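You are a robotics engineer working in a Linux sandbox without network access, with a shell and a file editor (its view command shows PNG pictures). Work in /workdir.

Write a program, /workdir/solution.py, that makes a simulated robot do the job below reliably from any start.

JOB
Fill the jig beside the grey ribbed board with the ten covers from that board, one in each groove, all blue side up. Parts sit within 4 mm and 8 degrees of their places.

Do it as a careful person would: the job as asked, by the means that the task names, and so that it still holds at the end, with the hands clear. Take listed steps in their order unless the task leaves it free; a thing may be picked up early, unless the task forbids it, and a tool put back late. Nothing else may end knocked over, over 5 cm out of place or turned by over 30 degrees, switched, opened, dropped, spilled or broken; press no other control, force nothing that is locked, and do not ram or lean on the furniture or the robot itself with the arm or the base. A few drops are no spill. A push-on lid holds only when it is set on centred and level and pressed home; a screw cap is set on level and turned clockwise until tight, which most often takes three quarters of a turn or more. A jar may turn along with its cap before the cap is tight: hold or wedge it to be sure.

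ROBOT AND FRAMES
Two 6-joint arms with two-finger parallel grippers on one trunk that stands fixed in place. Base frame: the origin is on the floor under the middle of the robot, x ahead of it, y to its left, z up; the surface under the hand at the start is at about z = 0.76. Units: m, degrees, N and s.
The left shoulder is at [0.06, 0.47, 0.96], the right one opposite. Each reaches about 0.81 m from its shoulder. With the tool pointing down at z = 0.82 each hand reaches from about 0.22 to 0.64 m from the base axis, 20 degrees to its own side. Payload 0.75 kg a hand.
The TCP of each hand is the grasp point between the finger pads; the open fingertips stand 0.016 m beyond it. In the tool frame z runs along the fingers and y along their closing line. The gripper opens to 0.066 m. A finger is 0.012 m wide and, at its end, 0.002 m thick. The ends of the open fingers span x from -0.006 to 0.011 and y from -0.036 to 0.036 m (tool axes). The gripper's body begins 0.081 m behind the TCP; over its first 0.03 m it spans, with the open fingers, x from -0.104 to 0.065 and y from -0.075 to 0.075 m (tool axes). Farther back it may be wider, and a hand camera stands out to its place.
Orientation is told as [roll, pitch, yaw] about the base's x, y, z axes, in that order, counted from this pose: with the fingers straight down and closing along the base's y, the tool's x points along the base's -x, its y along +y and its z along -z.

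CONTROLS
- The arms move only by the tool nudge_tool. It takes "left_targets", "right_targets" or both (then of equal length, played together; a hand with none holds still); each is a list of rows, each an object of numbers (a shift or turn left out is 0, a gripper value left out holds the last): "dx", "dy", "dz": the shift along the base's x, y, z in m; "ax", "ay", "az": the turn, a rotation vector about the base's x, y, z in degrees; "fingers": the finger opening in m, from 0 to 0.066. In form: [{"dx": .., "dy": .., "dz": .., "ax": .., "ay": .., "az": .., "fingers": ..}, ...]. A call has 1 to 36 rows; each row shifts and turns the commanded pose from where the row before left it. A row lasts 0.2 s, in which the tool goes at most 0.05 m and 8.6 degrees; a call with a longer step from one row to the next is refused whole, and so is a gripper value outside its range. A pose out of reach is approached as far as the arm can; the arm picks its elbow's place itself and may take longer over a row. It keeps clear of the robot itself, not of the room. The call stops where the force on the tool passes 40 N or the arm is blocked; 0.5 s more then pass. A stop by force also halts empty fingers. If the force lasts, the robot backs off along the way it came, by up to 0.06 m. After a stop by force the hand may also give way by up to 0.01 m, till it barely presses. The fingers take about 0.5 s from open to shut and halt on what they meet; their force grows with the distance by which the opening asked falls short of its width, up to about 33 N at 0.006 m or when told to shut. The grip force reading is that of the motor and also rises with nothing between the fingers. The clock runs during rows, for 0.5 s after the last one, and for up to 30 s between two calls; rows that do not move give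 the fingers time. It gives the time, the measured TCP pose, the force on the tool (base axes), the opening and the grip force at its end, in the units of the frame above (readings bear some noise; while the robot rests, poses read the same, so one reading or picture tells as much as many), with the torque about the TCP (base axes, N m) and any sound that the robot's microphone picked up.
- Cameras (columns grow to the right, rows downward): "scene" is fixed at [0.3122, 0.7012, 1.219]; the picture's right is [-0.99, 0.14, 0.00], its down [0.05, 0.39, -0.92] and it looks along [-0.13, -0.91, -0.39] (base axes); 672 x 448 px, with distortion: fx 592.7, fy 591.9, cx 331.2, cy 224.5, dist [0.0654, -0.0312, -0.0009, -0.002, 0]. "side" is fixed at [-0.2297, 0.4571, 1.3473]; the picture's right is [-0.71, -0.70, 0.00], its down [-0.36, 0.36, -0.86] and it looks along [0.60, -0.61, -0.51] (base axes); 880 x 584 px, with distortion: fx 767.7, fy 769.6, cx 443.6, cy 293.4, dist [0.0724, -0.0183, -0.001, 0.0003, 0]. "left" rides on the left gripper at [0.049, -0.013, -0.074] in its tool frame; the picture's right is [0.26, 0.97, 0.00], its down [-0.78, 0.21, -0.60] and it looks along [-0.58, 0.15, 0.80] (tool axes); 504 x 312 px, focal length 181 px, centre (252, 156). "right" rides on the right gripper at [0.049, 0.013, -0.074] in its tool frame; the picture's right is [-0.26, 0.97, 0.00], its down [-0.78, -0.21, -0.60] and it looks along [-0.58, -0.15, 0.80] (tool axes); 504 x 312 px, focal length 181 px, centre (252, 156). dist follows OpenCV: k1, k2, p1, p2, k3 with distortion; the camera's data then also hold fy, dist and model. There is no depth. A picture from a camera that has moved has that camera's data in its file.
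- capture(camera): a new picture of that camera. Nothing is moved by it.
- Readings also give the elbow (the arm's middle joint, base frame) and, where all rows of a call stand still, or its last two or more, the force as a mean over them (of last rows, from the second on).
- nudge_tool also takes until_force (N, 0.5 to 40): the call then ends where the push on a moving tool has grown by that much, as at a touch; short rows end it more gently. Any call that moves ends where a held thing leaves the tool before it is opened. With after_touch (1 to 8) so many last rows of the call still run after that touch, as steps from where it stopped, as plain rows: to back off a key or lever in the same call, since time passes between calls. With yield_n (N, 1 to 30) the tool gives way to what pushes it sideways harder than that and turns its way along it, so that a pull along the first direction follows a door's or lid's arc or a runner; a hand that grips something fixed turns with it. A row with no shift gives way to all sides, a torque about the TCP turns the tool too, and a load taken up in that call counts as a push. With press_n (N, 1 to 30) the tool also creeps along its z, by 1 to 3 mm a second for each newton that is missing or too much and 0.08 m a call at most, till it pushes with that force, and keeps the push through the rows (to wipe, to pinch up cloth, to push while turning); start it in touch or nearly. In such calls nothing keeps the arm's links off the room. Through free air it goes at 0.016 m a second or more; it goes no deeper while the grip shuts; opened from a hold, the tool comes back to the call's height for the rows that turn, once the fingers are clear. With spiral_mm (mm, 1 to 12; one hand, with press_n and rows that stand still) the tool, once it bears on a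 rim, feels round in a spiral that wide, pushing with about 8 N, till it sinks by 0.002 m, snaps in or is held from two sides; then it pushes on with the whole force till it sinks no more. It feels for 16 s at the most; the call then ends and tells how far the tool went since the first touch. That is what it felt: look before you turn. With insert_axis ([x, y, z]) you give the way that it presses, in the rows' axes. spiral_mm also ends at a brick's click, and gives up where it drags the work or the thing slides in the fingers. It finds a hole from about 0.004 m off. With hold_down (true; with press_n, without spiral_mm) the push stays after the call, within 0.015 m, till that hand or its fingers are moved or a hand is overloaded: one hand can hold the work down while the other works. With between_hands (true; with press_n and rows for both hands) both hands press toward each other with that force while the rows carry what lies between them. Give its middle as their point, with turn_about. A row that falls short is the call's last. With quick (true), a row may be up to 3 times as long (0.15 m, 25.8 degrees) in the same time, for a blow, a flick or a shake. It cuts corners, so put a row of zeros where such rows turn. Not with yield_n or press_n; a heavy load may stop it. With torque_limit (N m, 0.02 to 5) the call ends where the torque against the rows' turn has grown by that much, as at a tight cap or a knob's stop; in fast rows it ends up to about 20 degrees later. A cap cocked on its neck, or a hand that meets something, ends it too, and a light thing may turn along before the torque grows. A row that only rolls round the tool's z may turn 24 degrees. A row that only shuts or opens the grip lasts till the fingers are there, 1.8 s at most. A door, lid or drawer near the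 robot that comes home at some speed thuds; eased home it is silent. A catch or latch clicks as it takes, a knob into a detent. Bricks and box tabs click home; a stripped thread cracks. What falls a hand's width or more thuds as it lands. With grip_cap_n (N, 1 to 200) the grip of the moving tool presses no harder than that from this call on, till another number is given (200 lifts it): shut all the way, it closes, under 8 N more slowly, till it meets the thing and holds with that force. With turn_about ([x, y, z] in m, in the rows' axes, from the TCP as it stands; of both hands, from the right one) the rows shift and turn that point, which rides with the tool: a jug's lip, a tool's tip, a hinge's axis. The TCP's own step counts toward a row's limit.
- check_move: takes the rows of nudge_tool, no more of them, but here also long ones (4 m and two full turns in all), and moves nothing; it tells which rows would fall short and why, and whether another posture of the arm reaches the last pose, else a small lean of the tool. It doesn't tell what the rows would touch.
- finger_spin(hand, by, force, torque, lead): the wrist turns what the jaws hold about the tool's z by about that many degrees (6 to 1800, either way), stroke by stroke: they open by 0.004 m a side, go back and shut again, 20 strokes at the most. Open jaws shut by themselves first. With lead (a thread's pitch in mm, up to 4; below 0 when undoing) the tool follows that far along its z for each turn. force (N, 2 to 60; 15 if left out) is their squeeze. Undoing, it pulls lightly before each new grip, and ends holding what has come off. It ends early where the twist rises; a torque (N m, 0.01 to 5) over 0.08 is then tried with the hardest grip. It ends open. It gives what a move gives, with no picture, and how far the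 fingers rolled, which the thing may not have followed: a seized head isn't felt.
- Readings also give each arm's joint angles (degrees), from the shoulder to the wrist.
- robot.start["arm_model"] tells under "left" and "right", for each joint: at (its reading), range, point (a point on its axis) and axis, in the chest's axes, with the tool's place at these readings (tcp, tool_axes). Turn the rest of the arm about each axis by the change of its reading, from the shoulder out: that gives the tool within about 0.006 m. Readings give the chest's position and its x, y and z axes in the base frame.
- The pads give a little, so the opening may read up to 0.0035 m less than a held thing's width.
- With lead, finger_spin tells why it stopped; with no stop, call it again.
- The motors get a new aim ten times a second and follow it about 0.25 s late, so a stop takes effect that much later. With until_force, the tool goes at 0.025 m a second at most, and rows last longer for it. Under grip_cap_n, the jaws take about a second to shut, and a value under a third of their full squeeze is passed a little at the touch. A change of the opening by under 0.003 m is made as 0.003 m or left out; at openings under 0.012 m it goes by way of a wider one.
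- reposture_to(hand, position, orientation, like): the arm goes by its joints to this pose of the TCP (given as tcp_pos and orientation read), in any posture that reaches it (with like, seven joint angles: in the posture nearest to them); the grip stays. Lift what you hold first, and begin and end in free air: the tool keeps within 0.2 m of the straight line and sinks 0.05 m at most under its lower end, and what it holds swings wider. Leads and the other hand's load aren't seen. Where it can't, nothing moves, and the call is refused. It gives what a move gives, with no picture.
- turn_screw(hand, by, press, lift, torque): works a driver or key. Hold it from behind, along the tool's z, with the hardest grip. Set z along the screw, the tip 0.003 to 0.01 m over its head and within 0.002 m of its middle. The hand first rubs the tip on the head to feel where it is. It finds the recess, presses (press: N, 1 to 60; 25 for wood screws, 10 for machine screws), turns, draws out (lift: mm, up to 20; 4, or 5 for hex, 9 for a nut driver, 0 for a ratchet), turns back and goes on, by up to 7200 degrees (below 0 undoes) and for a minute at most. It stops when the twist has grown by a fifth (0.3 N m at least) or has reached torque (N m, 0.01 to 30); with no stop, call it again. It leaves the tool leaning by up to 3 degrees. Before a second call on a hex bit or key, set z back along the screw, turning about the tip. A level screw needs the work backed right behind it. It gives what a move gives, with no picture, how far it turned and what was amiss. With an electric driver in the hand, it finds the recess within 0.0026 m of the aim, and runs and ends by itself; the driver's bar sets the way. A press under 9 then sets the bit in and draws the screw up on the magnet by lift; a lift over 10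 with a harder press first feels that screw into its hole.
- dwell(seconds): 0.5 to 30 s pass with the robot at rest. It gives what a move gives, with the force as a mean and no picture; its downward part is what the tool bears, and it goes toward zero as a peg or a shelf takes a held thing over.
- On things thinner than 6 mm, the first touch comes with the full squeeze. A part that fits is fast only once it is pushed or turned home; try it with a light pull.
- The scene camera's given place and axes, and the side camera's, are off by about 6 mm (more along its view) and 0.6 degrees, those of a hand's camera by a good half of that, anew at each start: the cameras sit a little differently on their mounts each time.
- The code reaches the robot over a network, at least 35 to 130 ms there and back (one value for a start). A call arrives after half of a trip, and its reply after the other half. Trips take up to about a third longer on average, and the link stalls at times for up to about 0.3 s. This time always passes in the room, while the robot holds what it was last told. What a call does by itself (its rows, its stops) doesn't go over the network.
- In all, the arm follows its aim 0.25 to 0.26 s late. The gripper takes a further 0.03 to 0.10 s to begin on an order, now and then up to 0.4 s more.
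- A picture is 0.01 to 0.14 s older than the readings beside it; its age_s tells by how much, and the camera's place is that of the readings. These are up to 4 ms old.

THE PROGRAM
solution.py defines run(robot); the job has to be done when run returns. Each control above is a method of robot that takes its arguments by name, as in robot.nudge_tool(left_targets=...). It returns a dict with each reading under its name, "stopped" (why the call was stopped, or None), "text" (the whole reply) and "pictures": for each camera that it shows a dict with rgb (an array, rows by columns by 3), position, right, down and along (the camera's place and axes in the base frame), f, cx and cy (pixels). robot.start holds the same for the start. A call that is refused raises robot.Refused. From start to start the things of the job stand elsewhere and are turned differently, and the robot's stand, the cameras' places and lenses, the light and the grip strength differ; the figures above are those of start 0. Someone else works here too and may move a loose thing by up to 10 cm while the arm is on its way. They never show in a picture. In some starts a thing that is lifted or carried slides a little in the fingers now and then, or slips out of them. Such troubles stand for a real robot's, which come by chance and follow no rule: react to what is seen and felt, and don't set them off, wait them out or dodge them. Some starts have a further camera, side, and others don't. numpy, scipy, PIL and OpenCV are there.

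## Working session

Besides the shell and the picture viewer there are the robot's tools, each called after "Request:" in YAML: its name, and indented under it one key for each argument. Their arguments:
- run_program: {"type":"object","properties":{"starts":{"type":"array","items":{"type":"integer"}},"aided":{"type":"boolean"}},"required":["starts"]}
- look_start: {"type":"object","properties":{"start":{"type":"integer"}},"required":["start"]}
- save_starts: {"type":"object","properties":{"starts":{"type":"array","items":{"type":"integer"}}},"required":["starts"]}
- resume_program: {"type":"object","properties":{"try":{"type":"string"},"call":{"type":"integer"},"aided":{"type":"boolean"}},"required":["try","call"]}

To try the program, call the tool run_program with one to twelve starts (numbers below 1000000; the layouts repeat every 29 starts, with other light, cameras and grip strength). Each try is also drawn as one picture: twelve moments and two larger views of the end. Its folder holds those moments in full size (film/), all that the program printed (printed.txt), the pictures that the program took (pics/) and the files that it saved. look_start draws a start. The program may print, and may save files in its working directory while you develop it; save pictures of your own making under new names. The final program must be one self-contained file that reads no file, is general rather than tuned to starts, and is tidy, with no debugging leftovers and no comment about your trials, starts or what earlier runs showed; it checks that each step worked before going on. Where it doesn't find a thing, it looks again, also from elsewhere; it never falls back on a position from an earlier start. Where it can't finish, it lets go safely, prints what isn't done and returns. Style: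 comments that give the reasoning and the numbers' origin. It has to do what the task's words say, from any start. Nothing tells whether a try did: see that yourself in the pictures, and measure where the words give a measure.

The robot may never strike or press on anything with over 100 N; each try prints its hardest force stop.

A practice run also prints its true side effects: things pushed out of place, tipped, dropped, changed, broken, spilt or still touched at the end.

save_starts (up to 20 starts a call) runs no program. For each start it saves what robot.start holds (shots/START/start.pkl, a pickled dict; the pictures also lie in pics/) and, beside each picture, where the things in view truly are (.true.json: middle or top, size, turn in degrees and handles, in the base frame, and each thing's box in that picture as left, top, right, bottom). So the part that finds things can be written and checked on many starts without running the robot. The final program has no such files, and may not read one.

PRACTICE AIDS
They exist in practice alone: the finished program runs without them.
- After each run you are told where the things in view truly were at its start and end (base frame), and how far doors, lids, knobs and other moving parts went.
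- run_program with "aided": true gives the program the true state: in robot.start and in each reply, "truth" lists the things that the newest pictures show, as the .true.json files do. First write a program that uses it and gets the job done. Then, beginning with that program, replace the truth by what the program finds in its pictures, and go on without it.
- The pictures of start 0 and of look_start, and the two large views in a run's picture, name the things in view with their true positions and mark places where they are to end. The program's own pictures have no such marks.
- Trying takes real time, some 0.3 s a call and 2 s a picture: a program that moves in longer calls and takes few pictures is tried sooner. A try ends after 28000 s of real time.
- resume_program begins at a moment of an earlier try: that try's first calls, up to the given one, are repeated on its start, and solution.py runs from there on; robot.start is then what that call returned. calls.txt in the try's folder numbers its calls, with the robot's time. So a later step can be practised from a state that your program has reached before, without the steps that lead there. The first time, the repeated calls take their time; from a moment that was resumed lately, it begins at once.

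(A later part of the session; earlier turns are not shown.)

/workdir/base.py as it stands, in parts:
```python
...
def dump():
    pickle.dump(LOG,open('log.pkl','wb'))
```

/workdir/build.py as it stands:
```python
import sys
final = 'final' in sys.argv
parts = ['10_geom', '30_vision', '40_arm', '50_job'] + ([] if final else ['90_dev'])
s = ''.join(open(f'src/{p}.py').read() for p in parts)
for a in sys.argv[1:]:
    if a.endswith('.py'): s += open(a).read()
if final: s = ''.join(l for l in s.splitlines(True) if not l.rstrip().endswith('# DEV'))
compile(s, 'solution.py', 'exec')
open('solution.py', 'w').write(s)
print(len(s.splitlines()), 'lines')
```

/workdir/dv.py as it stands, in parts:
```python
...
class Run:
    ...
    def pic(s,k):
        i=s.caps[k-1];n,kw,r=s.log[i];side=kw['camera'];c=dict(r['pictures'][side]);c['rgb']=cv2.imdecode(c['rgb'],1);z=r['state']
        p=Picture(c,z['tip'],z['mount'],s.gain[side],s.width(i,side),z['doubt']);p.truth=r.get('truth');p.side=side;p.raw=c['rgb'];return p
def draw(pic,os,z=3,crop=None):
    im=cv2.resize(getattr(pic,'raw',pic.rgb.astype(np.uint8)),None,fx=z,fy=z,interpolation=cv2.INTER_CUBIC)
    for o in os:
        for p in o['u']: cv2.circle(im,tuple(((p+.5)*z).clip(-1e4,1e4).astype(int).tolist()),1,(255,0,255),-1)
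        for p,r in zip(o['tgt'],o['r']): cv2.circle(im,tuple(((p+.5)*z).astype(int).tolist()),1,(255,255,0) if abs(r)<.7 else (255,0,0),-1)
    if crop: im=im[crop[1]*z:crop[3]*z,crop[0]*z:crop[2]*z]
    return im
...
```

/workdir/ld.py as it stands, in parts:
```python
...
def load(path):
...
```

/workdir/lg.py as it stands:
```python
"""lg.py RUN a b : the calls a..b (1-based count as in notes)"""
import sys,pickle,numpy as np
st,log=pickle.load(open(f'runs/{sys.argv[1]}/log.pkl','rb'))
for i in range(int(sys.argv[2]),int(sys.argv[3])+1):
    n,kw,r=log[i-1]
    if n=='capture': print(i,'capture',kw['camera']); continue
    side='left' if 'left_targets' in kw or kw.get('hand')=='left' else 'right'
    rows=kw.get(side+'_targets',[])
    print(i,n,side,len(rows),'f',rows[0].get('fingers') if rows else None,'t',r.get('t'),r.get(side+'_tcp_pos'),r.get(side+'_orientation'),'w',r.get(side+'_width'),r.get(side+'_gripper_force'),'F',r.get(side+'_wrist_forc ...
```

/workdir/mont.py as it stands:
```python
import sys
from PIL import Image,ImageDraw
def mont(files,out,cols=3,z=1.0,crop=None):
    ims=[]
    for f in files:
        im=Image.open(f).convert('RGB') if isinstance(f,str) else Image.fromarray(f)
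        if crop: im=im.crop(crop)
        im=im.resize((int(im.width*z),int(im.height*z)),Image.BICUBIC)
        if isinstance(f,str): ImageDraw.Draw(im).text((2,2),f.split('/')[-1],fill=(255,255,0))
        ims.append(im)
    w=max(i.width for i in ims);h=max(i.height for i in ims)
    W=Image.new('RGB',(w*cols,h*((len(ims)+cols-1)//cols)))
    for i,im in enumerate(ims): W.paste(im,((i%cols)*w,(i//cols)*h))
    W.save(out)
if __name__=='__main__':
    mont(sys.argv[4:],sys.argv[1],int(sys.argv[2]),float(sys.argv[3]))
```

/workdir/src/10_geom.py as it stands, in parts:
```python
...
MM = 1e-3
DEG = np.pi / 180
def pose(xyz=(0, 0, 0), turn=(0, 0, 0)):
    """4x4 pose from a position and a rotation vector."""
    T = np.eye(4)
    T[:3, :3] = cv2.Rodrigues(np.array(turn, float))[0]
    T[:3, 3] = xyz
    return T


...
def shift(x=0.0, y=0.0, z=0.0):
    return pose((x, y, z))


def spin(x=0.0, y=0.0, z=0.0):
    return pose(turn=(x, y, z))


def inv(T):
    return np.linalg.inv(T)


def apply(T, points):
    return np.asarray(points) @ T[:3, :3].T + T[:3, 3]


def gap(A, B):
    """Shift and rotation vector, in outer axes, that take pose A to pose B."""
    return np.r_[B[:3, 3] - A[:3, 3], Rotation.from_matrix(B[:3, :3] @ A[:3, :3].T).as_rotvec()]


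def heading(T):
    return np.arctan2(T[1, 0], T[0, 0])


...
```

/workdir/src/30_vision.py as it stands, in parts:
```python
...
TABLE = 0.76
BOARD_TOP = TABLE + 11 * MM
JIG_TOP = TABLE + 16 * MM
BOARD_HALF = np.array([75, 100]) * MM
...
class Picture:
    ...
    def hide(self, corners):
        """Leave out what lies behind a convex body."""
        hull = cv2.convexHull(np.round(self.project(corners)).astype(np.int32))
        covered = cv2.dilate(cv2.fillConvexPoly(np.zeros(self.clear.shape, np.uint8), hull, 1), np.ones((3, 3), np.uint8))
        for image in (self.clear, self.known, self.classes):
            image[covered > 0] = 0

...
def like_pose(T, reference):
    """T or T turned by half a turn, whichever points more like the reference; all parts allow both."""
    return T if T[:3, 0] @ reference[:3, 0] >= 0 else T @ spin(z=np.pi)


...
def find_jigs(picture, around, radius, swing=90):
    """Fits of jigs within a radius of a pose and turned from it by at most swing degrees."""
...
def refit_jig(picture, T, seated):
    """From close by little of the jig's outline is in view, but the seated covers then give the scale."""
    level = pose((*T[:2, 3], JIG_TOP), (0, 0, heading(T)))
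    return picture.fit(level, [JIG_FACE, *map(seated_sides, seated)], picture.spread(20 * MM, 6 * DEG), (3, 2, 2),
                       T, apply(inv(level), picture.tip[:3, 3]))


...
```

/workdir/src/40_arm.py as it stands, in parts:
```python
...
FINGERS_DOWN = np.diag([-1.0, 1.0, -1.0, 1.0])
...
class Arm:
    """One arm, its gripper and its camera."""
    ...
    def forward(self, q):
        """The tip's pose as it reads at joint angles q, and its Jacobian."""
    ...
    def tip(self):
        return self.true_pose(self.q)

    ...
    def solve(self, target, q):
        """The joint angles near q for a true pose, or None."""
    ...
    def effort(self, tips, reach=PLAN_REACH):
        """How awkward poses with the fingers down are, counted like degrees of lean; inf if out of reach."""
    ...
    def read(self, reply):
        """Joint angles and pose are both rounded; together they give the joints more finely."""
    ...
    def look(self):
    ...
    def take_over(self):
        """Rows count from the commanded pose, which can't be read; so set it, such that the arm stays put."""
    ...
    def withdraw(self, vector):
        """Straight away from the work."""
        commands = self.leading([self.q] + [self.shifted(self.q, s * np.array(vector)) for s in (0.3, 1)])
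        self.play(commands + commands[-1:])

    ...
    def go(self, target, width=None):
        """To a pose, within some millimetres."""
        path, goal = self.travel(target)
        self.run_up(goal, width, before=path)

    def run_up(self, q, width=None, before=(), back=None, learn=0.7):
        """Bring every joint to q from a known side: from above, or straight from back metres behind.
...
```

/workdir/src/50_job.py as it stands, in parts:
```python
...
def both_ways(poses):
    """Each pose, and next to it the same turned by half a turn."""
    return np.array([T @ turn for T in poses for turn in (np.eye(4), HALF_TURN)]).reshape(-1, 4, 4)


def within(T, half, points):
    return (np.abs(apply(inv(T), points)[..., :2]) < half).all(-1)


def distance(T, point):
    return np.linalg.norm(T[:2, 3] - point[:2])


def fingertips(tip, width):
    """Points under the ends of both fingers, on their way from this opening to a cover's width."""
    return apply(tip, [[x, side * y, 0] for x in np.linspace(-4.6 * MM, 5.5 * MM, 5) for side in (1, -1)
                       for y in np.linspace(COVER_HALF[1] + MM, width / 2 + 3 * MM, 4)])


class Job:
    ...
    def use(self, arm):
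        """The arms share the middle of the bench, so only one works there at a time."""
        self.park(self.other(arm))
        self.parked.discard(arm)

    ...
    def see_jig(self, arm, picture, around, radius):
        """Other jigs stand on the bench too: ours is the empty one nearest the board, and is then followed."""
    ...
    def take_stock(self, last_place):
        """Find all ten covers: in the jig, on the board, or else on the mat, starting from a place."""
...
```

View /workdir/v/pv.png

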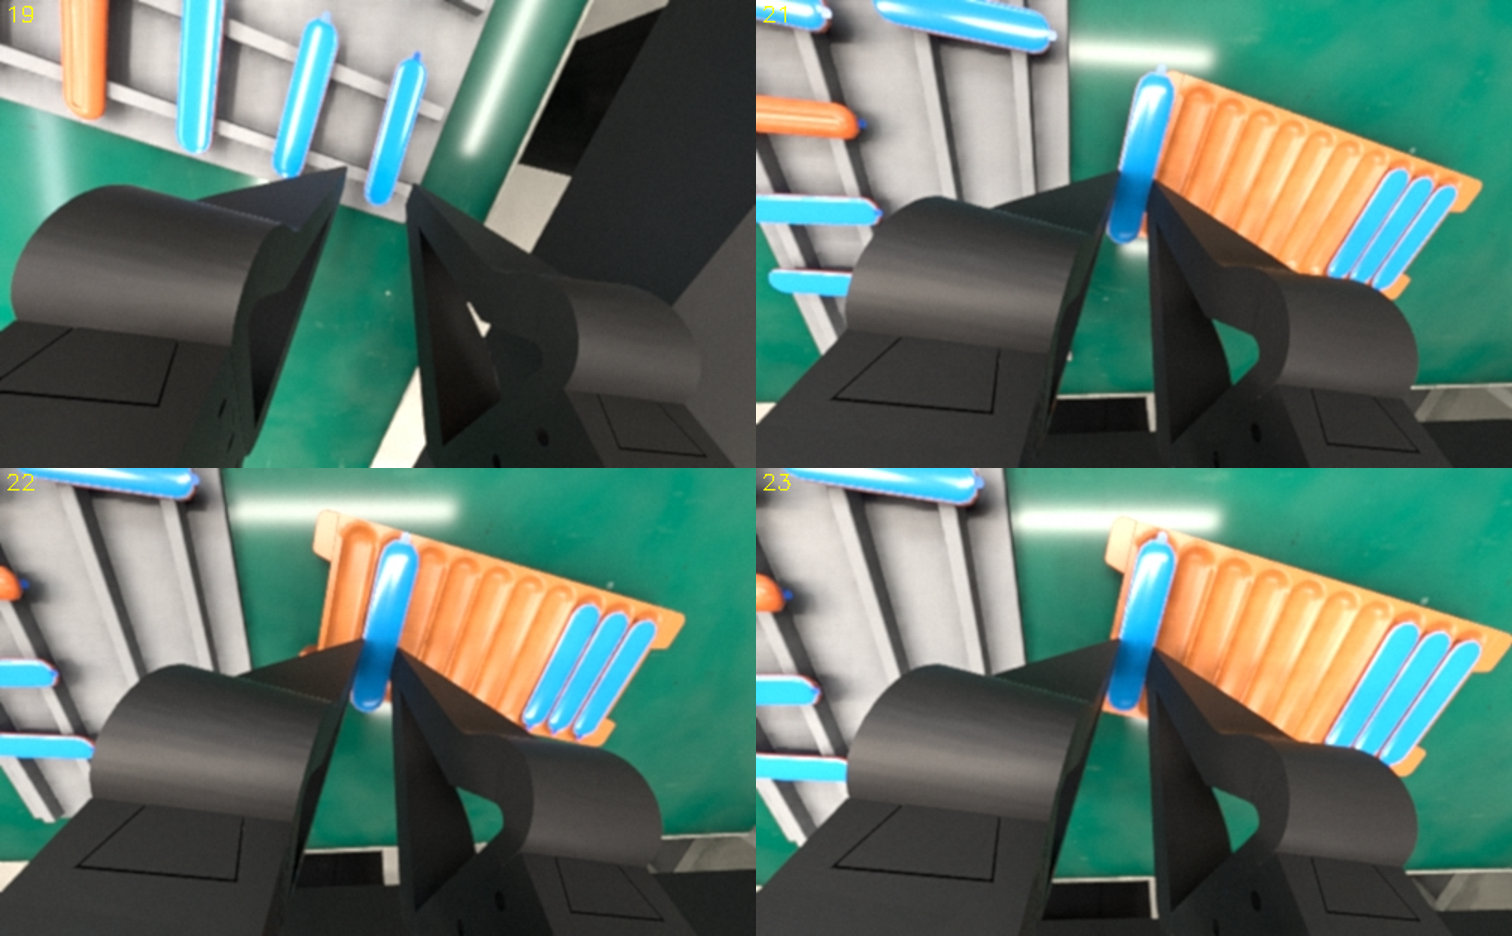

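```bash
cd /workdir && cat > f1.py <<'EOF'
from dv import *
R=Run('015_start7');ims=[]
for k,T in ((22,pose((.3413,-.1464,.776),(0,0,163.9*DEG))),(23,pose((.3402,-.1465,.776),(0,0,163.6*DEG)))):
    p=R.pic(k)
    fits=find_jigs(p,T,.04)
    for f in fits: print(k,f.pose[:3,3]/MM,heading(f.pose)/DEG,f.count,f.share,f.doubt/U)
    d0=p.debug
    f=refit_jig(p,like_pose(fits[0].pose,T),[7,8,9]);print(f.pose[:3,3]/MM,f.count,f.share)
    ims.append(draw(p,[p.debug],4,(200,0,504,200)))
mont(ims,'v/f1.png',cols=1,z=1)
EOF
python3 f1.py
```

```text
22 [ 340.75 -149.41  776.38] 164.02814610463238 93 0.6838235294117647 [0.33 2.02 1.46 0.4  0.27 0.09]
[ 341.18 -146.39  777.9 ] 95 0.5191256830601093
23 [ 339.91 -148.36  775.77] 163.68116095812422 86 0.6991869918699187 [0.24 1.74 0.85 0.32 0.22 0.08]
[ 340.17 -146.75  776.34] 87 0.514792899408284
```

View /workdir/v/f1.png

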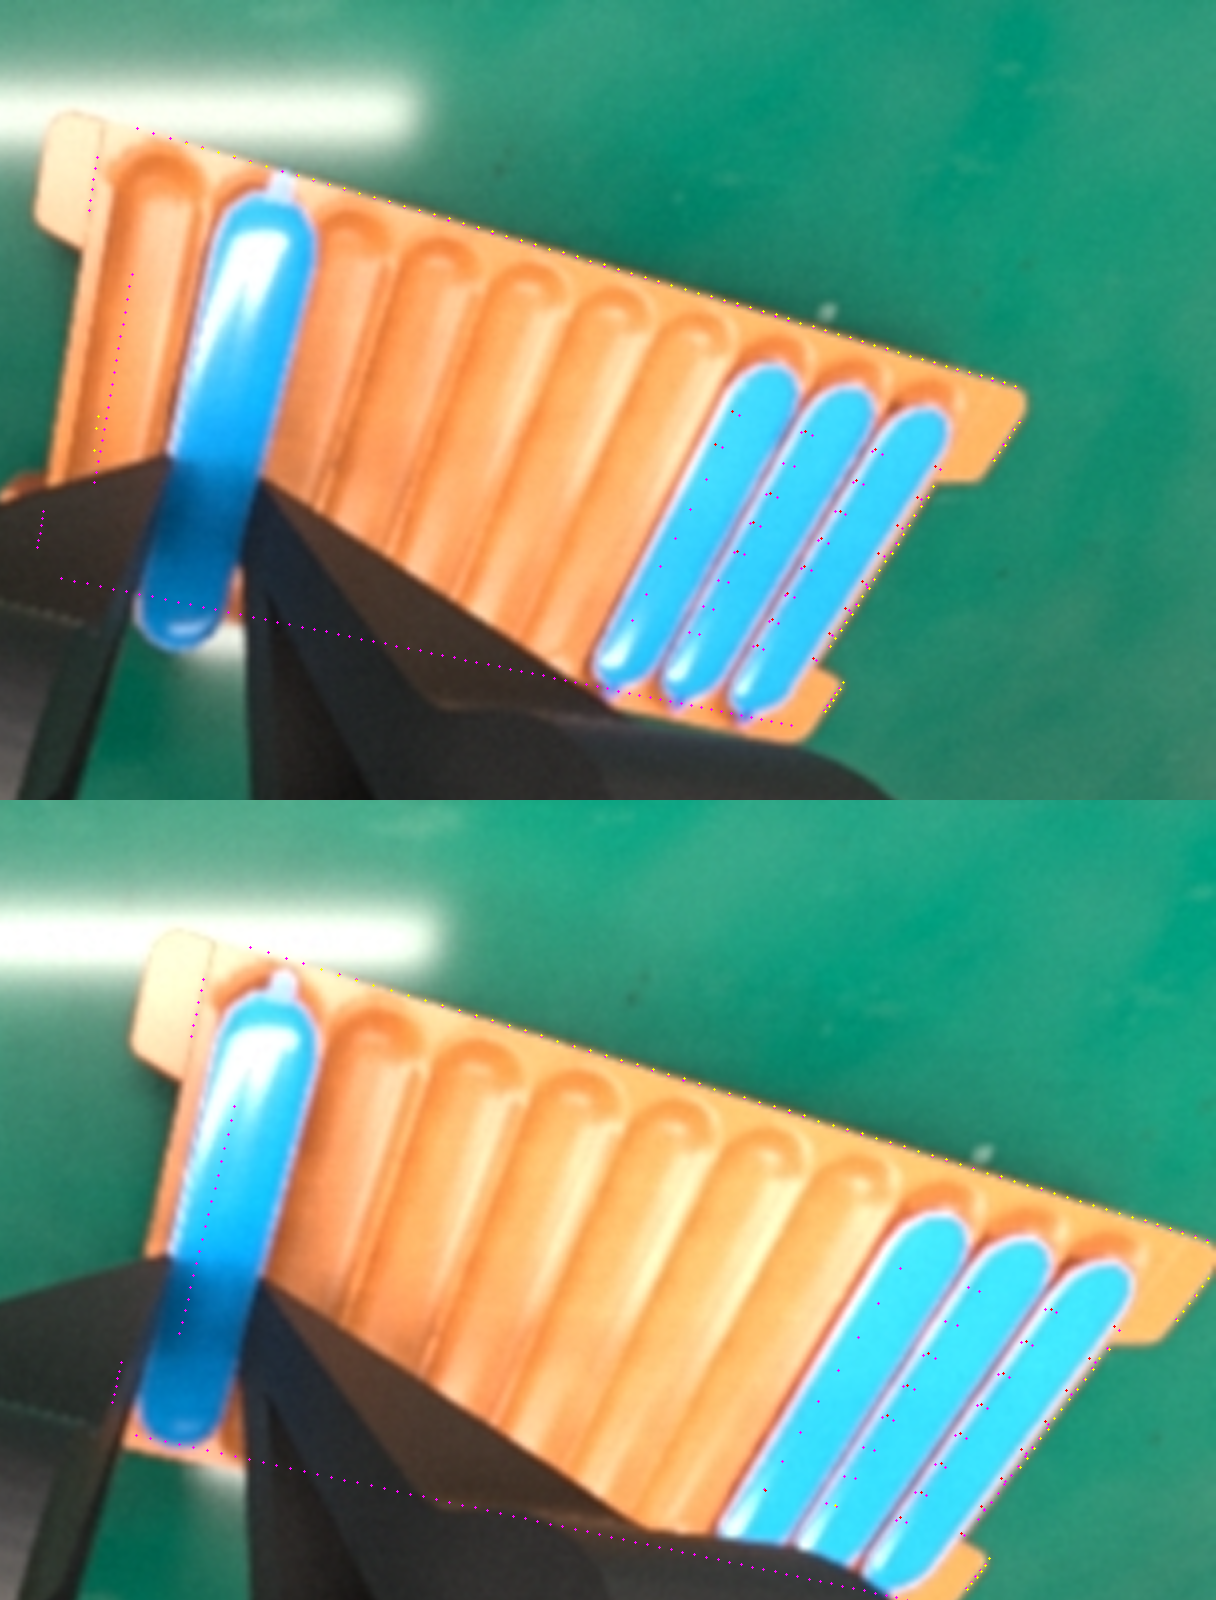

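```bash
cd /workdir && cat > g1.py <<'EOF'
"""collect (q, true pose of the hand) from jig/board fits started at the truth with broad priors"""
from dv import *
class Rb:
    def __init__(s,st): s.start=st
def collect(name):
    R=Run(name);arms={s:Arm(Rb(R.st),s) for s in ('left','right')};last=dict(R.st);out=[];k=0;tr={}
    for i,(n,kw,r) in enumerate(R.log):
        last.update({a:v for a,v in r.items() if a.startswith(('left_','right_'))})
        for t in r.get('truth') or []:
            if 'number eight' in t['name']: tr['jig']=pose((*t['centre'][:2],JIG_TOP),(0,0,t['yaw']*DEG))
            if t['name']=='ribbed board' and t['centre'][1]<.3: tr['board']=pose((*t['centre'][:2],BOARD_TOP),(0,0,t['yaw']*DEG))
        if n!='capture': continue
        k+=1;p=R.pic(k);a=arms[p.side];a.read(last)
        if p.tip[2,2]>-.5: continue
        p.doubt=np.array([5*MM,3*DEG])
        if 8.5*MM<a.width<14*MM: p.hide(apply(p.tip,[[x,y,z] for x in(-30*MM,48*MM) for y in(-8*MM,8*MM) for z in(-6*MM,4*MM)]))
        for what in tr:
            T0=tr[what]
            if distance(T0,p.tip[:2,3])>(.11 if p.tip[2,3]<.9 else .2): continue
            fs=(find_jigs if what=='jig' else find_boards)(p,T0,.04,12)
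            if not fs: continue
            f=max(fs,key=lambda f:f.count)
            if f.share<.8 or f.doubt[2]>1.3*MM or distance(f.pose,T0[:2,3])>.04: continue
            T=like_pose(f.pose,T0);true=T0@inv(T)@p.tip
            out.append(dict(k=k,side=p.side,q=a.q.copy(),true=true,read=a.forward(a.q)[0],J=a.forward(a.q)[1],doubt=f.doubt,what=what))
    return out
if __name__=='__main__':
    D={n:collect(n) for n in sys.argv[1:]}
    pickle.dump(D,open('g1_%s.pkl'%sys.argv[1],'wb'))
EOF
(python3 g1.py 015_start1 015_start2 015_start4 & python3 g1.py 015_start5 015_start6 015_start7; wait); cat > g2.py <<'EOF'
from dv import *
import glob
D={}
for f in glob.glob('g1_*.pkl'): D.update(pickle.load(open(f,'rb')))
for n in sorted(D):
  for side in ('left','right'):
    d=[e for e in D[n] if e['side']==side]
    if len(d)<5: continue
    E=np.array([gap(e['read'],e['true']) for e in d]);J=np.array([e['J'] for e in d])
    sd=np.array([np.hypot(e['doubt'],[1*MM,1*MM,.3*MM,.15*DEG,.15*DEG,.4*DEG]) for e in d])
    A=np.vstack([(J/sd[:,:,None]).reshape(-1,6),np.eye(6)/(3*DEG)]);b=np.r_[(E/sd).ravel(),np.zeros(6)]
    x=np.linalg.lstsq(A,b,rcond=None)[0];res=E-J@x
    print(n,side,len(d),'mean',E.mean(0)/U,'sd',E.std(0)/U,'| offsets',x/DEG,'res',np.sqrt((res**2).mean(0))/U)
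EOF
python3 g2.py
```

```text
015_start1 left 5 mean [ 3.56 10.06 -5.5   4.12 -0.03 -3.99] sd [1.03 0.4  0.8  0.06 0.4  0.22] | offsets [-0.22  2.06 -3.51 -2.43  4.92 -2.95] res [0.44 0.87 0.22 0.07 0.07 0.22]
015_start1 right 36 mean [-0.19 -1.4  -0.34  0.19  0.35 -0.4 ] sd [0.44 0.8  0.37 0.28 0.34 0.21] | offsets [-0.27 -0.02  0.09  0.49  0.1  -0.14] res [0.48 0.47 0.35 0.27 0.32 0.13]
015_start2 left 6 mean [ 1.07  1.92 -1.12  0.98 -0.34  0.12] sd [0.14 0.25 0.12 0.04 0.17 0.04] | offsets [ 0.15  0.32 -0.38 -1.    0.69  0.8 ] res [0.33 0.41 0.13 0.02 0.07 0.03]
015_start2 right 37 mean [ 0.19 -4.48 -0.3   1.21  2.8  -1.3 ] sd [2.2  1.34 1.01 0.47 0.75 0.5 ] | offsets [-1.56 -0.2   0.34  3.7   0.39 -2.05] res [0.95 0.92 0.81 0.28 0.34 0.07]
015_start4 left 13 mean [-3.36 -9.18 -0.83 -1.49 -4.43 -6.48] sd [1.14 1.68 0.64 0.41 0.7  0.26] | offsets [ 1.49 -0.57  1.36 -1.9  -3.65 -5.16] res [0.46 0.72 0.78 0.14 0.43 0.16]
015_start4 right 19 mean [-1.96 -1.48  0.45  3.1   3.65 -6.06] sd [1.99 3.23 1.17 0.56 0.34 0.67] | offsets [-1.9  -0.63  0.83  4.87 -0.21  3.14] res [2.06 2.37 0.98 0.76 0.28 0.26]
015_start5 left 10 mean [ 0.47  3.26  1.47 -0.71  1.57  0.38] sd [0.27 0.58 0.46 0.19 0.05 0.28] | offsets [-1.03 -0.28  0.12  2.01  0.55 -1.78] res [0.59 0.7  0.48 0.08 0.1  0.17]
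015_start5 right 41 mean [ 2.06 -8.86 -1.6  -1.75  2.53  3.06] sd [1.94 4.04 1.55 1.5  0.78 0.62] | offsets [-1.49  1.03 -1.57  0.28  4.17 -3.98] res [0.78 1.55 1.33 0.86 0.69 0.49]
015_start6 left 16 mean [-0.78 -2.97 -1.74  1.9  -2.31 -0.85] sd [2.   1.25 1.05 0.41 0.38 0.56] | offsets [ 1.36  0.63 -0.96 -3.97  0.35  2.21] res [0.84 0.91 0.33 0.49 0.34 0.16]
015_start6 right 41 mean [-0.28 -0.02  0.12  1.34  1.67 -4.07] sd [1.5  0.62 1.01 0.46 0.38 0.26] | offsets [-0.84 -0.17  0.39  2.39 -0.36  1.96] res [0.41 0.5  0.22 0.35 0.32 0.1 ]
015_start7 left 15 mean [ 4.62 11.99 -1.99  2.45  2.71  2.03] sd [2.12 2.15 0.88 0.55 0.63 0.41] | offsets [-1.43  0.92 -1.67  0.99  4.21  0.13] res [1.23 1.67 0.61 0.3  0.27 0.13]
015_start7 right 45 mean [ 1.59 -2.52 -0.23 -0.74 -0.19 -0.5 ] sd [1.07 0.51 0.52 0.22 0.38 0.1 ] | offsets [-0.09  0.15 -0.23 -0.64  0.65  0.75] res [0.87 0.49 0.33 0.2  0.36 0.08]
```

```bash
cd /workdir && cat > x2.py <<'EOF'

def work(self):
    for arm in self.arms: arm.take_over()
    self.take_stock(np.array([.33,0]))
    for arm in (self.right,self.left):
        self.use(arm)
        for lean in np.array([0,15,-15])*DEG:
            views=np.array([v@shift(-52*MM,y,-16*MM)@FINGERS_DOWN@spin(y=lean) for v in both_ways([self.jig]) for y in (-.04,0,.04)])
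            e=arm.effort(views)+np.array([1e4*within(self.board,BOARD_HALF+15*MM,v[:3,3]) for v in views])+1e4*(views[:,0,3]<.26)
            if e.min()>1e3: continue
            rel=inv(self.jig)@views[e.argmin()]
            try:
                for h in (.08,.03):
                    arm.go(shift(z=h)@self.jig@rel,.012);p=arm.look();self.see_jig(arm,p,self.jig,.04)
                for d in (-4,-9):
                    arm.run_up(arm.solve(shift(z=d*MM)@self.jig@rel,arm.q),.012,learn=0)
                    l0=arm.lift;arm.doubt=np.array([2*MM,1*DEG])
                    p=arm.look();ok=self.see_jig(arm,p,self.jig,.04)
                    print('TOUCH',arm.side,round(lean/DEG),d,ok,'lowest',np.round((fingertips(arm.tip,.012)[:,2].min()-TABLE)/MM,2),'lift change',round((arm.lift-l0)/MM,2),'doubt',arm.doubt/[MM,DEG])
                arm.withdraw([0,0,.04])
            except Setback as s: print(s)
Job.work=work
EOF
python3 build.py x2.py
```

```text
1292 lines
```

Request:
run_program:
  starts: [2,6,4,7]
  aided: true

```text
start 2: the program ran to its end; ended at 97 s after 44 calls; force stops 1, the hardest at 49 N; side effects: none; picture: runs/016_start2/film.png
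truly, at the start (base frame, m): grooved jig number eight middle [0.38, -0.122, 0.768], turned 61.0 degrees; moulded cover middle [0.258, 0.105, 0.773], turned -95.0 degrees; moulded cover middle [0.246, 0.031, 0.773], turned -94.0 degrees; moulded cover middle [0.296, 0.099, 0.773], turned -101.0 degrees; moulded cover middle [0.285, 0.024, 0.773], turned -97.0 degrees; moulded cover middle [0.335, 0.095, 0.773], turned -97.0 degrees; moulded cover middle [0.323, 0.017, 0.773], turned -94.0 degrees; moulded cover middle [0.374, 0.089, 0.773], turned -100.0 degrees; moulded cover middle [0.362, 0.011, 0.773], turned -92.0 degrees; moulded cover middle [0.412, 0.081, 0.773], turned -105.0 degrees; moulded cover middle [0.4, 0.005, 0.773], turned -104.0 degrees; ribbed board middle [0.329, 0.056, 0.765], turned -99.0 degrees; hand roller middle [0.51, 0.062, 0.772], turned -90.0 degrees; press lever middle [0.609, -0.22, 1.078], turned to -0.0 degrees (shut 0.0, open 80.0); roller wheel middle [0.51, 0.0, 0.775], turned to 0.4 degrees (shut 0.0, open 360.0); plastic cover middle [0.498, 0.28, 0.776], turned -90.0 degrees
truly, at the end (base frame, m): grooved jig number eight middle [0.38, -0.124, 0.768], turned 62.0 degrees; moulded cover middle [0.258, 0.105, 0.773], turned -95.0 degrees; moulded cover middle [0.246, 0.031, 0.773], turned -94.0 degrees; moulded cover middle [0.296, 0.099, 0.773], turned -101.0 degrees; moulded cover middle [0.285, 0.024, 0.773], turned -97.0 degrees; moulded cover middle [0.335, 0.095, 0.773], turned -97.0 degrees; moulded cover middle [0.323, 0.017, 0.773], turned -94.0 degrees; moulded cover middle [0.374, 0.089, 0.773], turned -100.0 degrees; moulded cover middle [0.362, 0.011, 0.773], turned -92.0 degrees; moulded cover middle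 [0.412, 0.081, 0.773], turned -105.0 degrees; moulded cover middle [0.4, 0.005, 0.773], turned -104.0 degrees; ribbed board middle [0.329, 0.056, 0.765], turned -99.0 degrees; roller wheel middle [0.51, 0.0, 0.775], turned to 0.4 degrees (shut 0.0, open 360.0); hand roller middle [0.51, 0.062, 0.772], turned -90.0 degrees; clear key middle [0.61, 0.078, 0.786], slid to -0.0 (shut 0.0, open 0.002); press ram middle [0.62, -0.18, 0.875], slid to 0.0 (shut 0.0, open 0.028)
truly, parts that move: press lever turns from 0 (shut) to 80 (open) degrees: -0 at the start, -0 to -0 on the way, -0 at the end; roller wheel turns from 0 (shut) to 360 (open) degrees: 0.4 at the start, 0.4 to 0.4 on the way, 0.4 at the end; press ram slides from 0 (shut) to 28 (open) mm: 0 at the start, 0 to 0 on the way, 0 at the end; clear key slides from 0 (shut) to 2 (open) mm: -0 at the start, -0 to -0 on the way, -0 at the end

start 6: the program ran to its end; ended at 115 s after 53 calls; force stops 1, the hardest at 42 N; side effects: none; picture: runs/016_start6/film.png
truly, at the start (base frame, m): grooved jig number eight middle [0.315, -0.113, 0.768], turned -51.0 degrees; moulded cover middle [0.293, 0.115, 0.773], turned -86.0 degrees; moulded cover middle [0.293, 0.041, 0.773], turned -85.0 degrees; moulded cover middle [0.332, 0.116, 0.773], turned -91.0 degrees; moulded cover middle [0.332, 0.04, 0.773], turned -88.0 degrees; moulded cover middle [0.37, 0.119, 0.773], turned -88.0 degrees; moulded cover middle [0.372, 0.039, 0.773], turned -84.0 degrees; moulded cover middle [0.409, 0.119, 0.773], turned -90.0 degrees; moulded cover middle [0.41, 0.04, 0.773], turned -83.0 degrees; moulded cover middle [0.449, 0.117, 0.773], turned -95.0 degrees; moulded cover middle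 [0.45, 0.04, 0.773], turned -94.0 degrees; ribbed board middle [0.371, 0.079, 0.765], turned -89.0 degrees; press lever middle [0.609, -0.22, 1.078], turned to -0.0 degrees (shut 0.0, open 80.0); hand roller middle [0.51, 0.063, 0.772], turned -90.0 degrees; roller wheel middle [0.51, 0.0, 0.775], turned to 0.4 degrees (shut 0.0, open 360.0); plastic cover middle [0.498, 0.28, 0.776], turned -90.0 degrees
truly, at the end (base frame, m): grooved jig number eight middle [0.315, -0.113, 0.768], turned -51.0 degrees; moulded cover middle [0.293, 0.115, 0.773], turned -86.0 degrees; moulded cover middle [0.293, 0.041, 0.773], turned -85.0 degrees; moulded cover middle [0.332, 0.116, 0.773], turned -91.0 degrees; moulded cover middle [0.332, 0.04, 0.773], turned -88.0 degrees; moulded cover middle [0.37, 0.119, 0.773], turned -88.0 degrees; moulded cover middle [0.372, 0.039, 0.773], turned -84.0 degrees; moulded cover middle [0.409, 0.119, 0.773], turned -90.0 degrees; moulded cover middle [0.41, 0.04, 0.773], turned -83.0 degrees; moulded cover middle [0.449, 0.117, 0.773], turned -95.0 degrees; moulded cover middle [0.45, 0.04, 0.773], turned -94.0 degrees; ribbed board middle [0.371, 0.079, 0.765], turned -89.0 degrees; roller wheel middle [0.51, 0.0, 0.775], turned to 0.4 degrees (shut 0.0, open 360.0); hand roller middle [0.51, 0.063, 0.772], turned -90.0 degrees; clear key middle [0.61, 0.078, 0.786], slid to -0.0 (shut 0.0, open 0.002); press lever middle [0.609, -0.22, 1.078], turned to -0.0 degrees (shut 0.0, open 80.0)
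truly, parts that move: press lever turns from 0 (shut) to 80 (open) degrees: -0 at the start, -0 to -0 on the way, -0 at the end; roller wheel turns from 0 (shut) to 360 (open) degrees: 0.4 at the start, 0.4 to 0.4 on the way, 0.4 at the end; press ram slides from 0 (shut) to 28 (open) mm: 0 at the start, 0 to 0 on the way, 0 at the end; clear key slides from 0 (shut) to 2 (open) mm: -0 at the start, -0 to -0 on the way, -0 at the end; plus-one key slides from 0 (shut) to 2 (open) mm: -0 at the start, -0 to -0 on the way, -0 at the end

start 4: the program ran to its end; ended at 110 s after 47 calls; force stops 0; side effects: none; picture: runs/016_start4/film.png
truly, at the start (base frame, m): grooved jig number eight middle [0.37, -0.08, 0.768], turned -90.0 degrees; moulded cover middle [0.283, 0.103, 0.773], turned -91.0 degrees; moulded cover middle [0.277, 0.028, 0.773], turned -90.0 degrees; moulded cover middle [0.322, 0.1, 0.773], turned -97.0 degrees; moulded cover middle [0.316, 0.024, 0.773], turned -93.0 degrees; moulded cover middle [0.361, 0.099, 0.773], turned -93.0 degrees; moulded cover middle [0.355, 0.019, 0.773], turned -90.0 degrees; moulded cover middle [0.4, 0.096, 0.773], turned -96.0 degrees; moulded cover middle [0.394, 0.017, 0.773], turned -88.0 degrees; moulded cover middle [0.439, 0.09, 0.773], turned -101.0 degrees; moulded cover middle [0.432, 0.013, 0.773], turned -100.0 degrees; press lever middle [0.609, -0.22, 1.078], turned to -0.0 degrees (shut 0.0, open 80.0); ribbed board middle [0.358, 0.059, 0.765], turned -95.0 degrees; roller wheel middle [0.51, 0.0, 0.775], turned to 0.4 degrees (shut 0.0, open 360.0); press ram middle [0.62, -0.18, 0.875], slid to 0.0 (shut 0.0, open 0.028); hand roller middle [0.51, 0.063, 0.772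], turned -90.0 degrees
truly, at the end (base frame, m): grooved jig number eight middle [0.37, -0.078, 0.768], turned -91.0 degrees; moulded cover middle [0.283, 0.103, 0.773], turned -91.0 degrees; moulded cover middle [0.277, 0.028, 0.773], turned -90.0 degrees; moulded cover middle [0.322, 0.1, 0.773], turned -97.0 degrees; moulded cover middle [0.316, 0.024, 0.773], turned -93.0 degrees; moulded cover middle [0.361, 0.099, 0.773], turned -93.0 degrees; moulded cover middle [0.355, 0.02, 0.773], turned -90.0 degrees; moulded cover middle [0.4, 0.096, 0.773], turned -96.0 degrees; moulded cover middle [0.394, 0.017, 0.773], turned -88.0 degrees; moulded cover middle [0.439, 0.09, 0.773], turned -101.0 degrees; moulded cover middle [0.433, 0.013, 0.773], turned -99.0 degrees; ribbed board middle [0.358, 0.059, 0.765], turned -95.0 degrees; roller wheel middle [0.51, 0.0, 0.775], turned to 0.4 degrees (shut 0.0, open 360.0); hand roller middle [0.51, 0.063, 0.772], turned -90.0 degrees; clear key middle [0.61, 0.078, 0.786], slid to -0.0 (shut 0.0, open 0.002); plus-one key middle [0.61, 0.117, 0.786], slid to -0.0 (shut 0.0, open 0.002)
truly, parts that move: press lever turns from 0 (shut) to 80 (open) degrees: -0 at the start, -0 to -0 on the way, -0 at the end; roller wheel turns from 0 (shut) to 360 (open) degrees: 0.4 at the start, 0.4 to 0.4 on the way, 0.4 at the end; press ram slides from 0 (shut) to 28 (open) mm: 0 at the start, 0 to 0 on the way, 0 at the end; clear key slides from 0 (shut) to 2 (open) mm: -0 at the start, -0 to -0 on the way, -0 at the end; plus-one key slides from 0 (shut) to 2 (open) mm: -0 at the start, -0 to -0 on the way, -0 at the end

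start 7: the program ran to its end; ended at 117 s after 50 calls; force stops 0; side effects: none; picture: runs/016_start7/film.png
truly, at the start (base frame, m): grooved jig number eight middle [0.352, -0.125, 0.768], turned -14.0 degrees; moulded cover middle [0.267, 0.106, 0.773], turned -89.0 degrees; moulded cover middle [0.264, 0.031, 0.773], turned -88.0 degrees; moulded cover middle [0.306, 0.104, 0.773], turned -95.0 degrees; moulded cover middle [0.303, 0.028, 0.773], turned -91.0 degrees; moulded cover middle [0.345, 0.105, 0.773], turned -91.0 degrees; moulded cover middle [0.342, 0.025, 0.773], turned -87.0 degrees; moulded cover middle [0.384, 0.103, 0.773], turned -93.0 degrees; moulded cover middle [0.381, 0.024, 0.773], turned -86.0 degrees; moulded cover middle [0.423, 0.099, 0.773], turned -99.0 degrees; moulded cover middle [0.42, 0.022, 0.773], turned -97.0 degrees; ribbed board middle [0.344, 0.065, 0.765], turned -92.0 degrees; hand roller middle [0.51, 0.062, 0.772], turned -90.0 degrees; plastic cover middle [0.498, 0.28, 0.776], turned -90.0 degrees; plastic cover middle [0.513, 0.281, 0.776], turned -90.0 degrees; plastic cover middle [0.528, 0.28, 0.776], turned -90.0 degrees
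truly, at the end (base frame, m): grooved jig number eight middle [0.352, -0.125, 0.768], turned -14.0 degrees; moulded cover middle [0.267, 0.106, 0.773], turned -89.0 degrees; moulded cover middle [0.264, 0.031, 0.773], turned -88.0 degrees; moulded cover middle [0.306, 0.104, 0.773], turned -95.0 degrees; moulded cover middle [0.303, 0.028, 0.773], turned -91.0 degrees; moulded cover middle [0.345, 0.105, 0.773], turned -91.0 degrees; moulded cover middle [0.342, 0.025, 0.773], turned -87.0 degrees; moulded cover middle [0.384, 0.103, 0.773], turned -93.0 degrees; moulded cover middle [0.381, 0.024, 0.773], turned -86.0 degrees; moulded cover middle [0.423, 0.099, 0.773], turned -99.0 degrees; moulded cover middle [0.42, 0.022, 0.773], turned -97.0 degrees; ribbed board middle [0.344, 0.065, 0.765], turned -92.0 degrees; roller wheel middle [0.51, 0.0, 0.775], turned to 0.4 degrees (shut 0.0, open 360.0); hand roller middle [0.51, 0.062, 0.772], turned -90.0 degrees; press ram middle [0.62, -0.18, 0.875], slid to 0.0 (shut 0.0, open 0.028); press lever middle [0.609, -0.22, 1.078], turned to -0.0 degrees (shut 0.0, open 80.0)
truly, parts that move: roller wheel turns from 0 (shut) to 360 (open) degrees: 0.4 at the start, 0.4 to 0.4 on the way, 0.4 at the end; press lever turns from 0 (shut) to 80 (open) degrees: -0 at the start, -0 to -0 on the way, -0 at the end; press ram slides from 0 (shut) to 28 (open) mm: 0 at the start, 0 to 0 on the way, 0 at the end; clear key slides from 0 (shut) to 2 (open) mm: -0 at the start, -0 to -0 on the way, -0 at the end
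```

```bash
cd /workdir && for s in 2 6 4 7; do echo == $s; grep -E "TOUCH|stopped|Trace" runs/016_start$s/printed.txt; done; python3 lg.py 016_start2 8 44 | grep -v capture | cut -c1-220
```

```text
== 2
TOUCH right 0 -4 True lowest 14.86 lift change 0.68 doubt [1.3 0.7]
TOUCH right 0 -9 True lowest 15.11 lift change -0.16 doubt [1.2 0.6]
TOUCH right 15 -4 True lowest 14.78 lift change -0.61 doubt [1.2 0.6]
TOUCH right 15 -9 True lowest 14.22 lift change 0.13 doubt [1.1 0.6]
TOUCH right -15 -4 True lowest 14.28 lift change 0.37 doubt [1.2 0.7]
the right arm stopped: stopped in row 13 (right hand): the force on the tool passed its limit at 49 N (the readings are from after the stop); the commanded pose is now the measured one
TOUCH left -15 -4 False lowest 0.93 lift change 0.0 doubt [2. 1.]
TOUCH left -15 -9 False lowest 0.78 lift change 0.0 doubt [2. 1.]
== 6
TOUCH right 0 -4 False lowest 0.76 lift change 0.0 doubt [2. 1.]
TOUCH right 0 -9 False lowest 0.62 lift change 0.0 doubt [2. 1.]
TOUCH right 15 -4 False lowest 2.46 lift change 0.0 doubt [2. 1.]
the right arm stopped: stopped in row 10 (right hand): the force on the tool passed its limit at 42 N (the readings are from after the stop); the commanded pose is now the measured one
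TOUCH right -15 -4 False lowest -0.32 lift change 0.0 doubt [2. 1.]
TOUCH right -15 -9 False lowest -0.39 lift change 0.0 doubt [2. 1.]
TOUCH left 0 -4 True lowest -0.14 lift change -0.75 doubt [1.  0.5]
TOUCH left 0 -9 True lowest -0.3 lift change -0.04 doubt [0.9 0.5]
TOUCH left -15 -4 True lowest 0.53 lift change 1.32 doubt [0.8 0.3]
TOUCH left -15 -9 True lowest 0.98 lift change 0.23 doubt [0.8 0.3]
== 4
TOUCH right 0 -4 False lowest -0.07 lift change 0.0 doubt [2. 1.]
TOUCH right 0 -9 True lowest 15.4 lift change 0.41 doubt [1.2 0.7]
TOUCH right 15 -4 False lowest 0.16 lift change 0.0 doubt [2. 1.]
TOUCH right 15 -9 False lowest 1.09 lift change 0.0 doubt [2. 1.]
TOUCH right -15 -4 False lowest 0.11 lift change 0.0 doubt [2. 1.]
TOUCH right -15 -9 True lowest 12.81 lift change -0.07 doubt [1.  0.6]
TOUCH left 0 -4 False lowest 0.63 lift change 0.0 doubt [2. 1.]
TOUCH left 0 -9 False lowest 0.77 lift change 0.0 doubt [2. 1.]
== 7
TOUCH right 0 -4 False lowest -0.17 lift change 0.0 doubt [2. 1.]
TOUCH right 0 -9 False lowest -0.26 lift change 0.0 doubt [2. 1.]
TOUCH right 15 -4 False lowest -0.24 lift change 0.0 doubt [2. 1.]
TOUCH right 15 -9 False lowest -0.25 lift change 0.0 doubt [2. 1.]
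TOUCH right -15 -4 False lowest 0.01 lift change 0.0 doubt [2. 1.]
TOUCH right -15 -9 False lowest 0.0 lift change 0.0 doubt [2. 1.]
TOUCH left -15 -4 True lowest 0.81 lift change 0.37 doubt [0.8 0.4]
TOUCH left -15 -9 False lowest 0.98 lift change 0.0 doubt [2. 1.]
9 nudge_tool right 21 f 0.012 t 24.3 [0.3252, -0.1563, 0.8585] [-2.4, -0.9, 61.8] w 0.0122 0.0 F [0.4, -0.1, -0.4] None 
11 nudge_tool right 16 f 0.012 t 28.6 [0.3224, -0.1439, 0.8077] [-2.1, -0.3, 62.9] w 0.0122 0.0 F [-0.8, 0.0, 0.0] None 
13 nudge_tool right 12 f 0.012 t 31.9 [0.325, -0.1311, 0.7916] [-2.2, -3.2, 62.6] w 0.0118 0.1 F [-1.8, 5.6, 23.7] None 
15 nudge_tool right 13 f 0.012 t 35.5 [0.3226, -0.1256, 0.7922] [-2.1, -3.5, 63.0] w 0.0115 0.0 F [-6.6, -0.2, 32.5] None 
17 nudge_tool right 5 f None t 37.5 [0.322, -0.1266, 0.8279] [-2.3, -3.2, 62.8] w 0.0122 0.1 F [-0.3, -0.8, -4.4] None 
18 nudge_tool right 20 f 0.012 t 42.2 [0.3241, -0.1361, 0.8537] [-2.4, 14.8, 62.6] w 0.0122 0.2 F [3.0, 3.2, 0.3] None 
20 nudge_tool right 16 f 0.012 t 46.4 [0.3225, -0.1383, 0.8057] [-2.2, 15.0, 62.7] w 0.0122 0.1 F [2.0, 2.9, -0.3] None 
22 nudge_tool right 12 f 0.012 t 49.8 [0.3245, -0.1241, 0.7921] [-2.3, 12.0, 62.6] w 0.0114 0.1 F [-5.1, 1.9, 24.2] None 
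24 nudge_tool right 13 f 0.012 t 53.4 [0.3276, -0.1219, 0.7912] [-2.9, 11.6, 61.9] w 0.0115 0.1 F [0.1, 9.1, 28.6] None 
26 nudge_tool right 5 f None t 55.4 [0.3262, -0.1228, 0.8277] [-2.7, 12.1, 61.9] w 0.0122 0.2 F [-0.3, 0.5, -2.6] None 
27 nudge_tool right 20 f 0.012 t 60.1 [0.3229, -0.148, 0.857] [-3.0, -14.7, 63.6] w 0.0122 0.1 F [-1.0, 0.1, 0.0] None 
29 nudge_tool right 16 f 0.012 t 64.4 [0.3166, -0.1446, 0.8071] [-2.3, -15.4, 63.6] w 0.0122 0.1 F [-0.8, -1.2, 0.2] None 
31 nudge_tool right 12 f 0.012 t 67.8 [0.3201, -0.13, 0.7916] [-2.3, -18.7, 63.8] w 0.0126 2.3 F [-2.7, 3.9, 21.2] None 
33 nudge_tool right 13 f 0.012 t 71.3 [0.3199, -0.1258, 0.7929] [-1.9, -19.3, 63.5] w 0.0122 0.1 F [-0.6, -1.9, 3.7] stopped in row 13 (right hand): the force on the tool passed its limit at 49 N (the readings are from a
34 reposture_to right 0 f None t 72.1 [0.3198, -0.1259, 0.793] [-1.9, -19.3, 63.6] w 0.012 0.0 F [-0.5, -0.5, -0.2] None 
35 nudge_tool right 15 f None t 75.8 [0.3081, -0.3787, 1.0311] [0.1, -2.5, 0.3] w 0.0122 0.0 F [0.0, -0.3, -4.0] None 
36 nudge_tool left 34 f 0.012 t 83.2 [0.363, -0.0422, 0.8487] [0.2, -15.6, -117.0] w 0.0115 0.1 F [3.9, -5.1, 0.8] None 
38 nudge_tool left 16 f 0.012 t 87.5 [0.3692, -0.0551, 0.8021] [-0.1, -16.2, -119.3] w 0.0115 0.0 F [-5.9, 8.2, -0.1] None 
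40 nudge_tool left 13 f 0.012 t 91.1 [0.3702, -0.0606, 0.7799] [1.3, -17.0, -119.3] w 0.0115 0.1 F [-1.8, 1.2, 5.0] None 
42 nudge_tool left 13 f 0.012 t 94.8 [0.3701, -0.0627, 0.7799] [1.7, -17.3, -119.3] w 0.0117 0.5 F [2.9, -6.7, 10.9] None 
44 nudge_tool left 4 f None t 96.7 [0.3687, -0.0596, 0.8124] [1.2, -16.9, -118.6] w 0.0115 0.1 F [0.5, -0.1, -3.4] None 
```

```bash
cd /workdir && cat > h1.py <<'EOF'
from dv import *
import re
for name in sys.argv[1:]:
    R=Run(name);txt=open(f'runs/{name}/printed.txt').read();last=dict(R.st);reads=[]
    for n,kw,r in R.log:
        last.update({k:v for k,v in r.items() if k.startswith(('left_','right_'))});reads.append(dict(last))
    out={'left':[],'right':[]}
    for m in re.finditer(r'\[(\d+)\]   miss \[([^\]]*)\] fall (\S+)',txt):
        i=int(m[1])-1;miss=np.array(m[2].split(),float);n,kw,r=R.log[i];side=kw['camera'];tcp=np.array(reads[i][side+'_tcp_pos'])
        if miss[2]>4: continue
        t=max([t for t in r['truth'] if 'moulded' in t['name'] and np.linalg.norm(np.array(t['centre'])-tcp)<.04],key=lambda t:t['centre'][2])
        out[side].append(round(778+float(m[3])+miss[2]-(t['centre'][2]*1e3+2.5),1))
    print(name,{k:np.array(v) for k,v in out.items()})
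EOF
python3 h1.py 015_start{1,2,4,5,6,7}
```

```text
015_start1 {'left': array([], dtype=float64), 'right': array([-0.2,  0.5,  0.7,  0.5,  0.3,  0.8,  0.7,  0.4,  1.5, -0.7,  1.7])}
015_start2 {'left': array([], dtype=float64), 'right': array([ 0.6,  1.6,  1.3,  1.9,  0.3,  0.1, -0.7,  0.4,  0.4,  1.1,  0.4])}
015_start4 {'left': array([0.3, 0.2]), 'right': array([], dtype=float64)}
015_start5 {'left': array([], dtype=float64), 'right': array([-0.8, -0.7, -3.2, -1.2, -2.5, -3.8, -1.5, -3.2, -2.9, -2.3, -4.1, -0.9, -0.5, -0.4,  0. ])}
015_start6 {'left': array([-0.7, -1.5, -2.4]), 'right': array([ 0.8,  0.4,  0.7, -0.1,  0.6,  0.6,  0. ,  0.4,  1.6,  1.3])}
015_start7 {'left': array([2.1, 2. , 2.6]), 'right': array([ 0.3,  0.6, -0.7,  0. , -0.2,  1.2,  0.3,  0. ,  0.4])}
```

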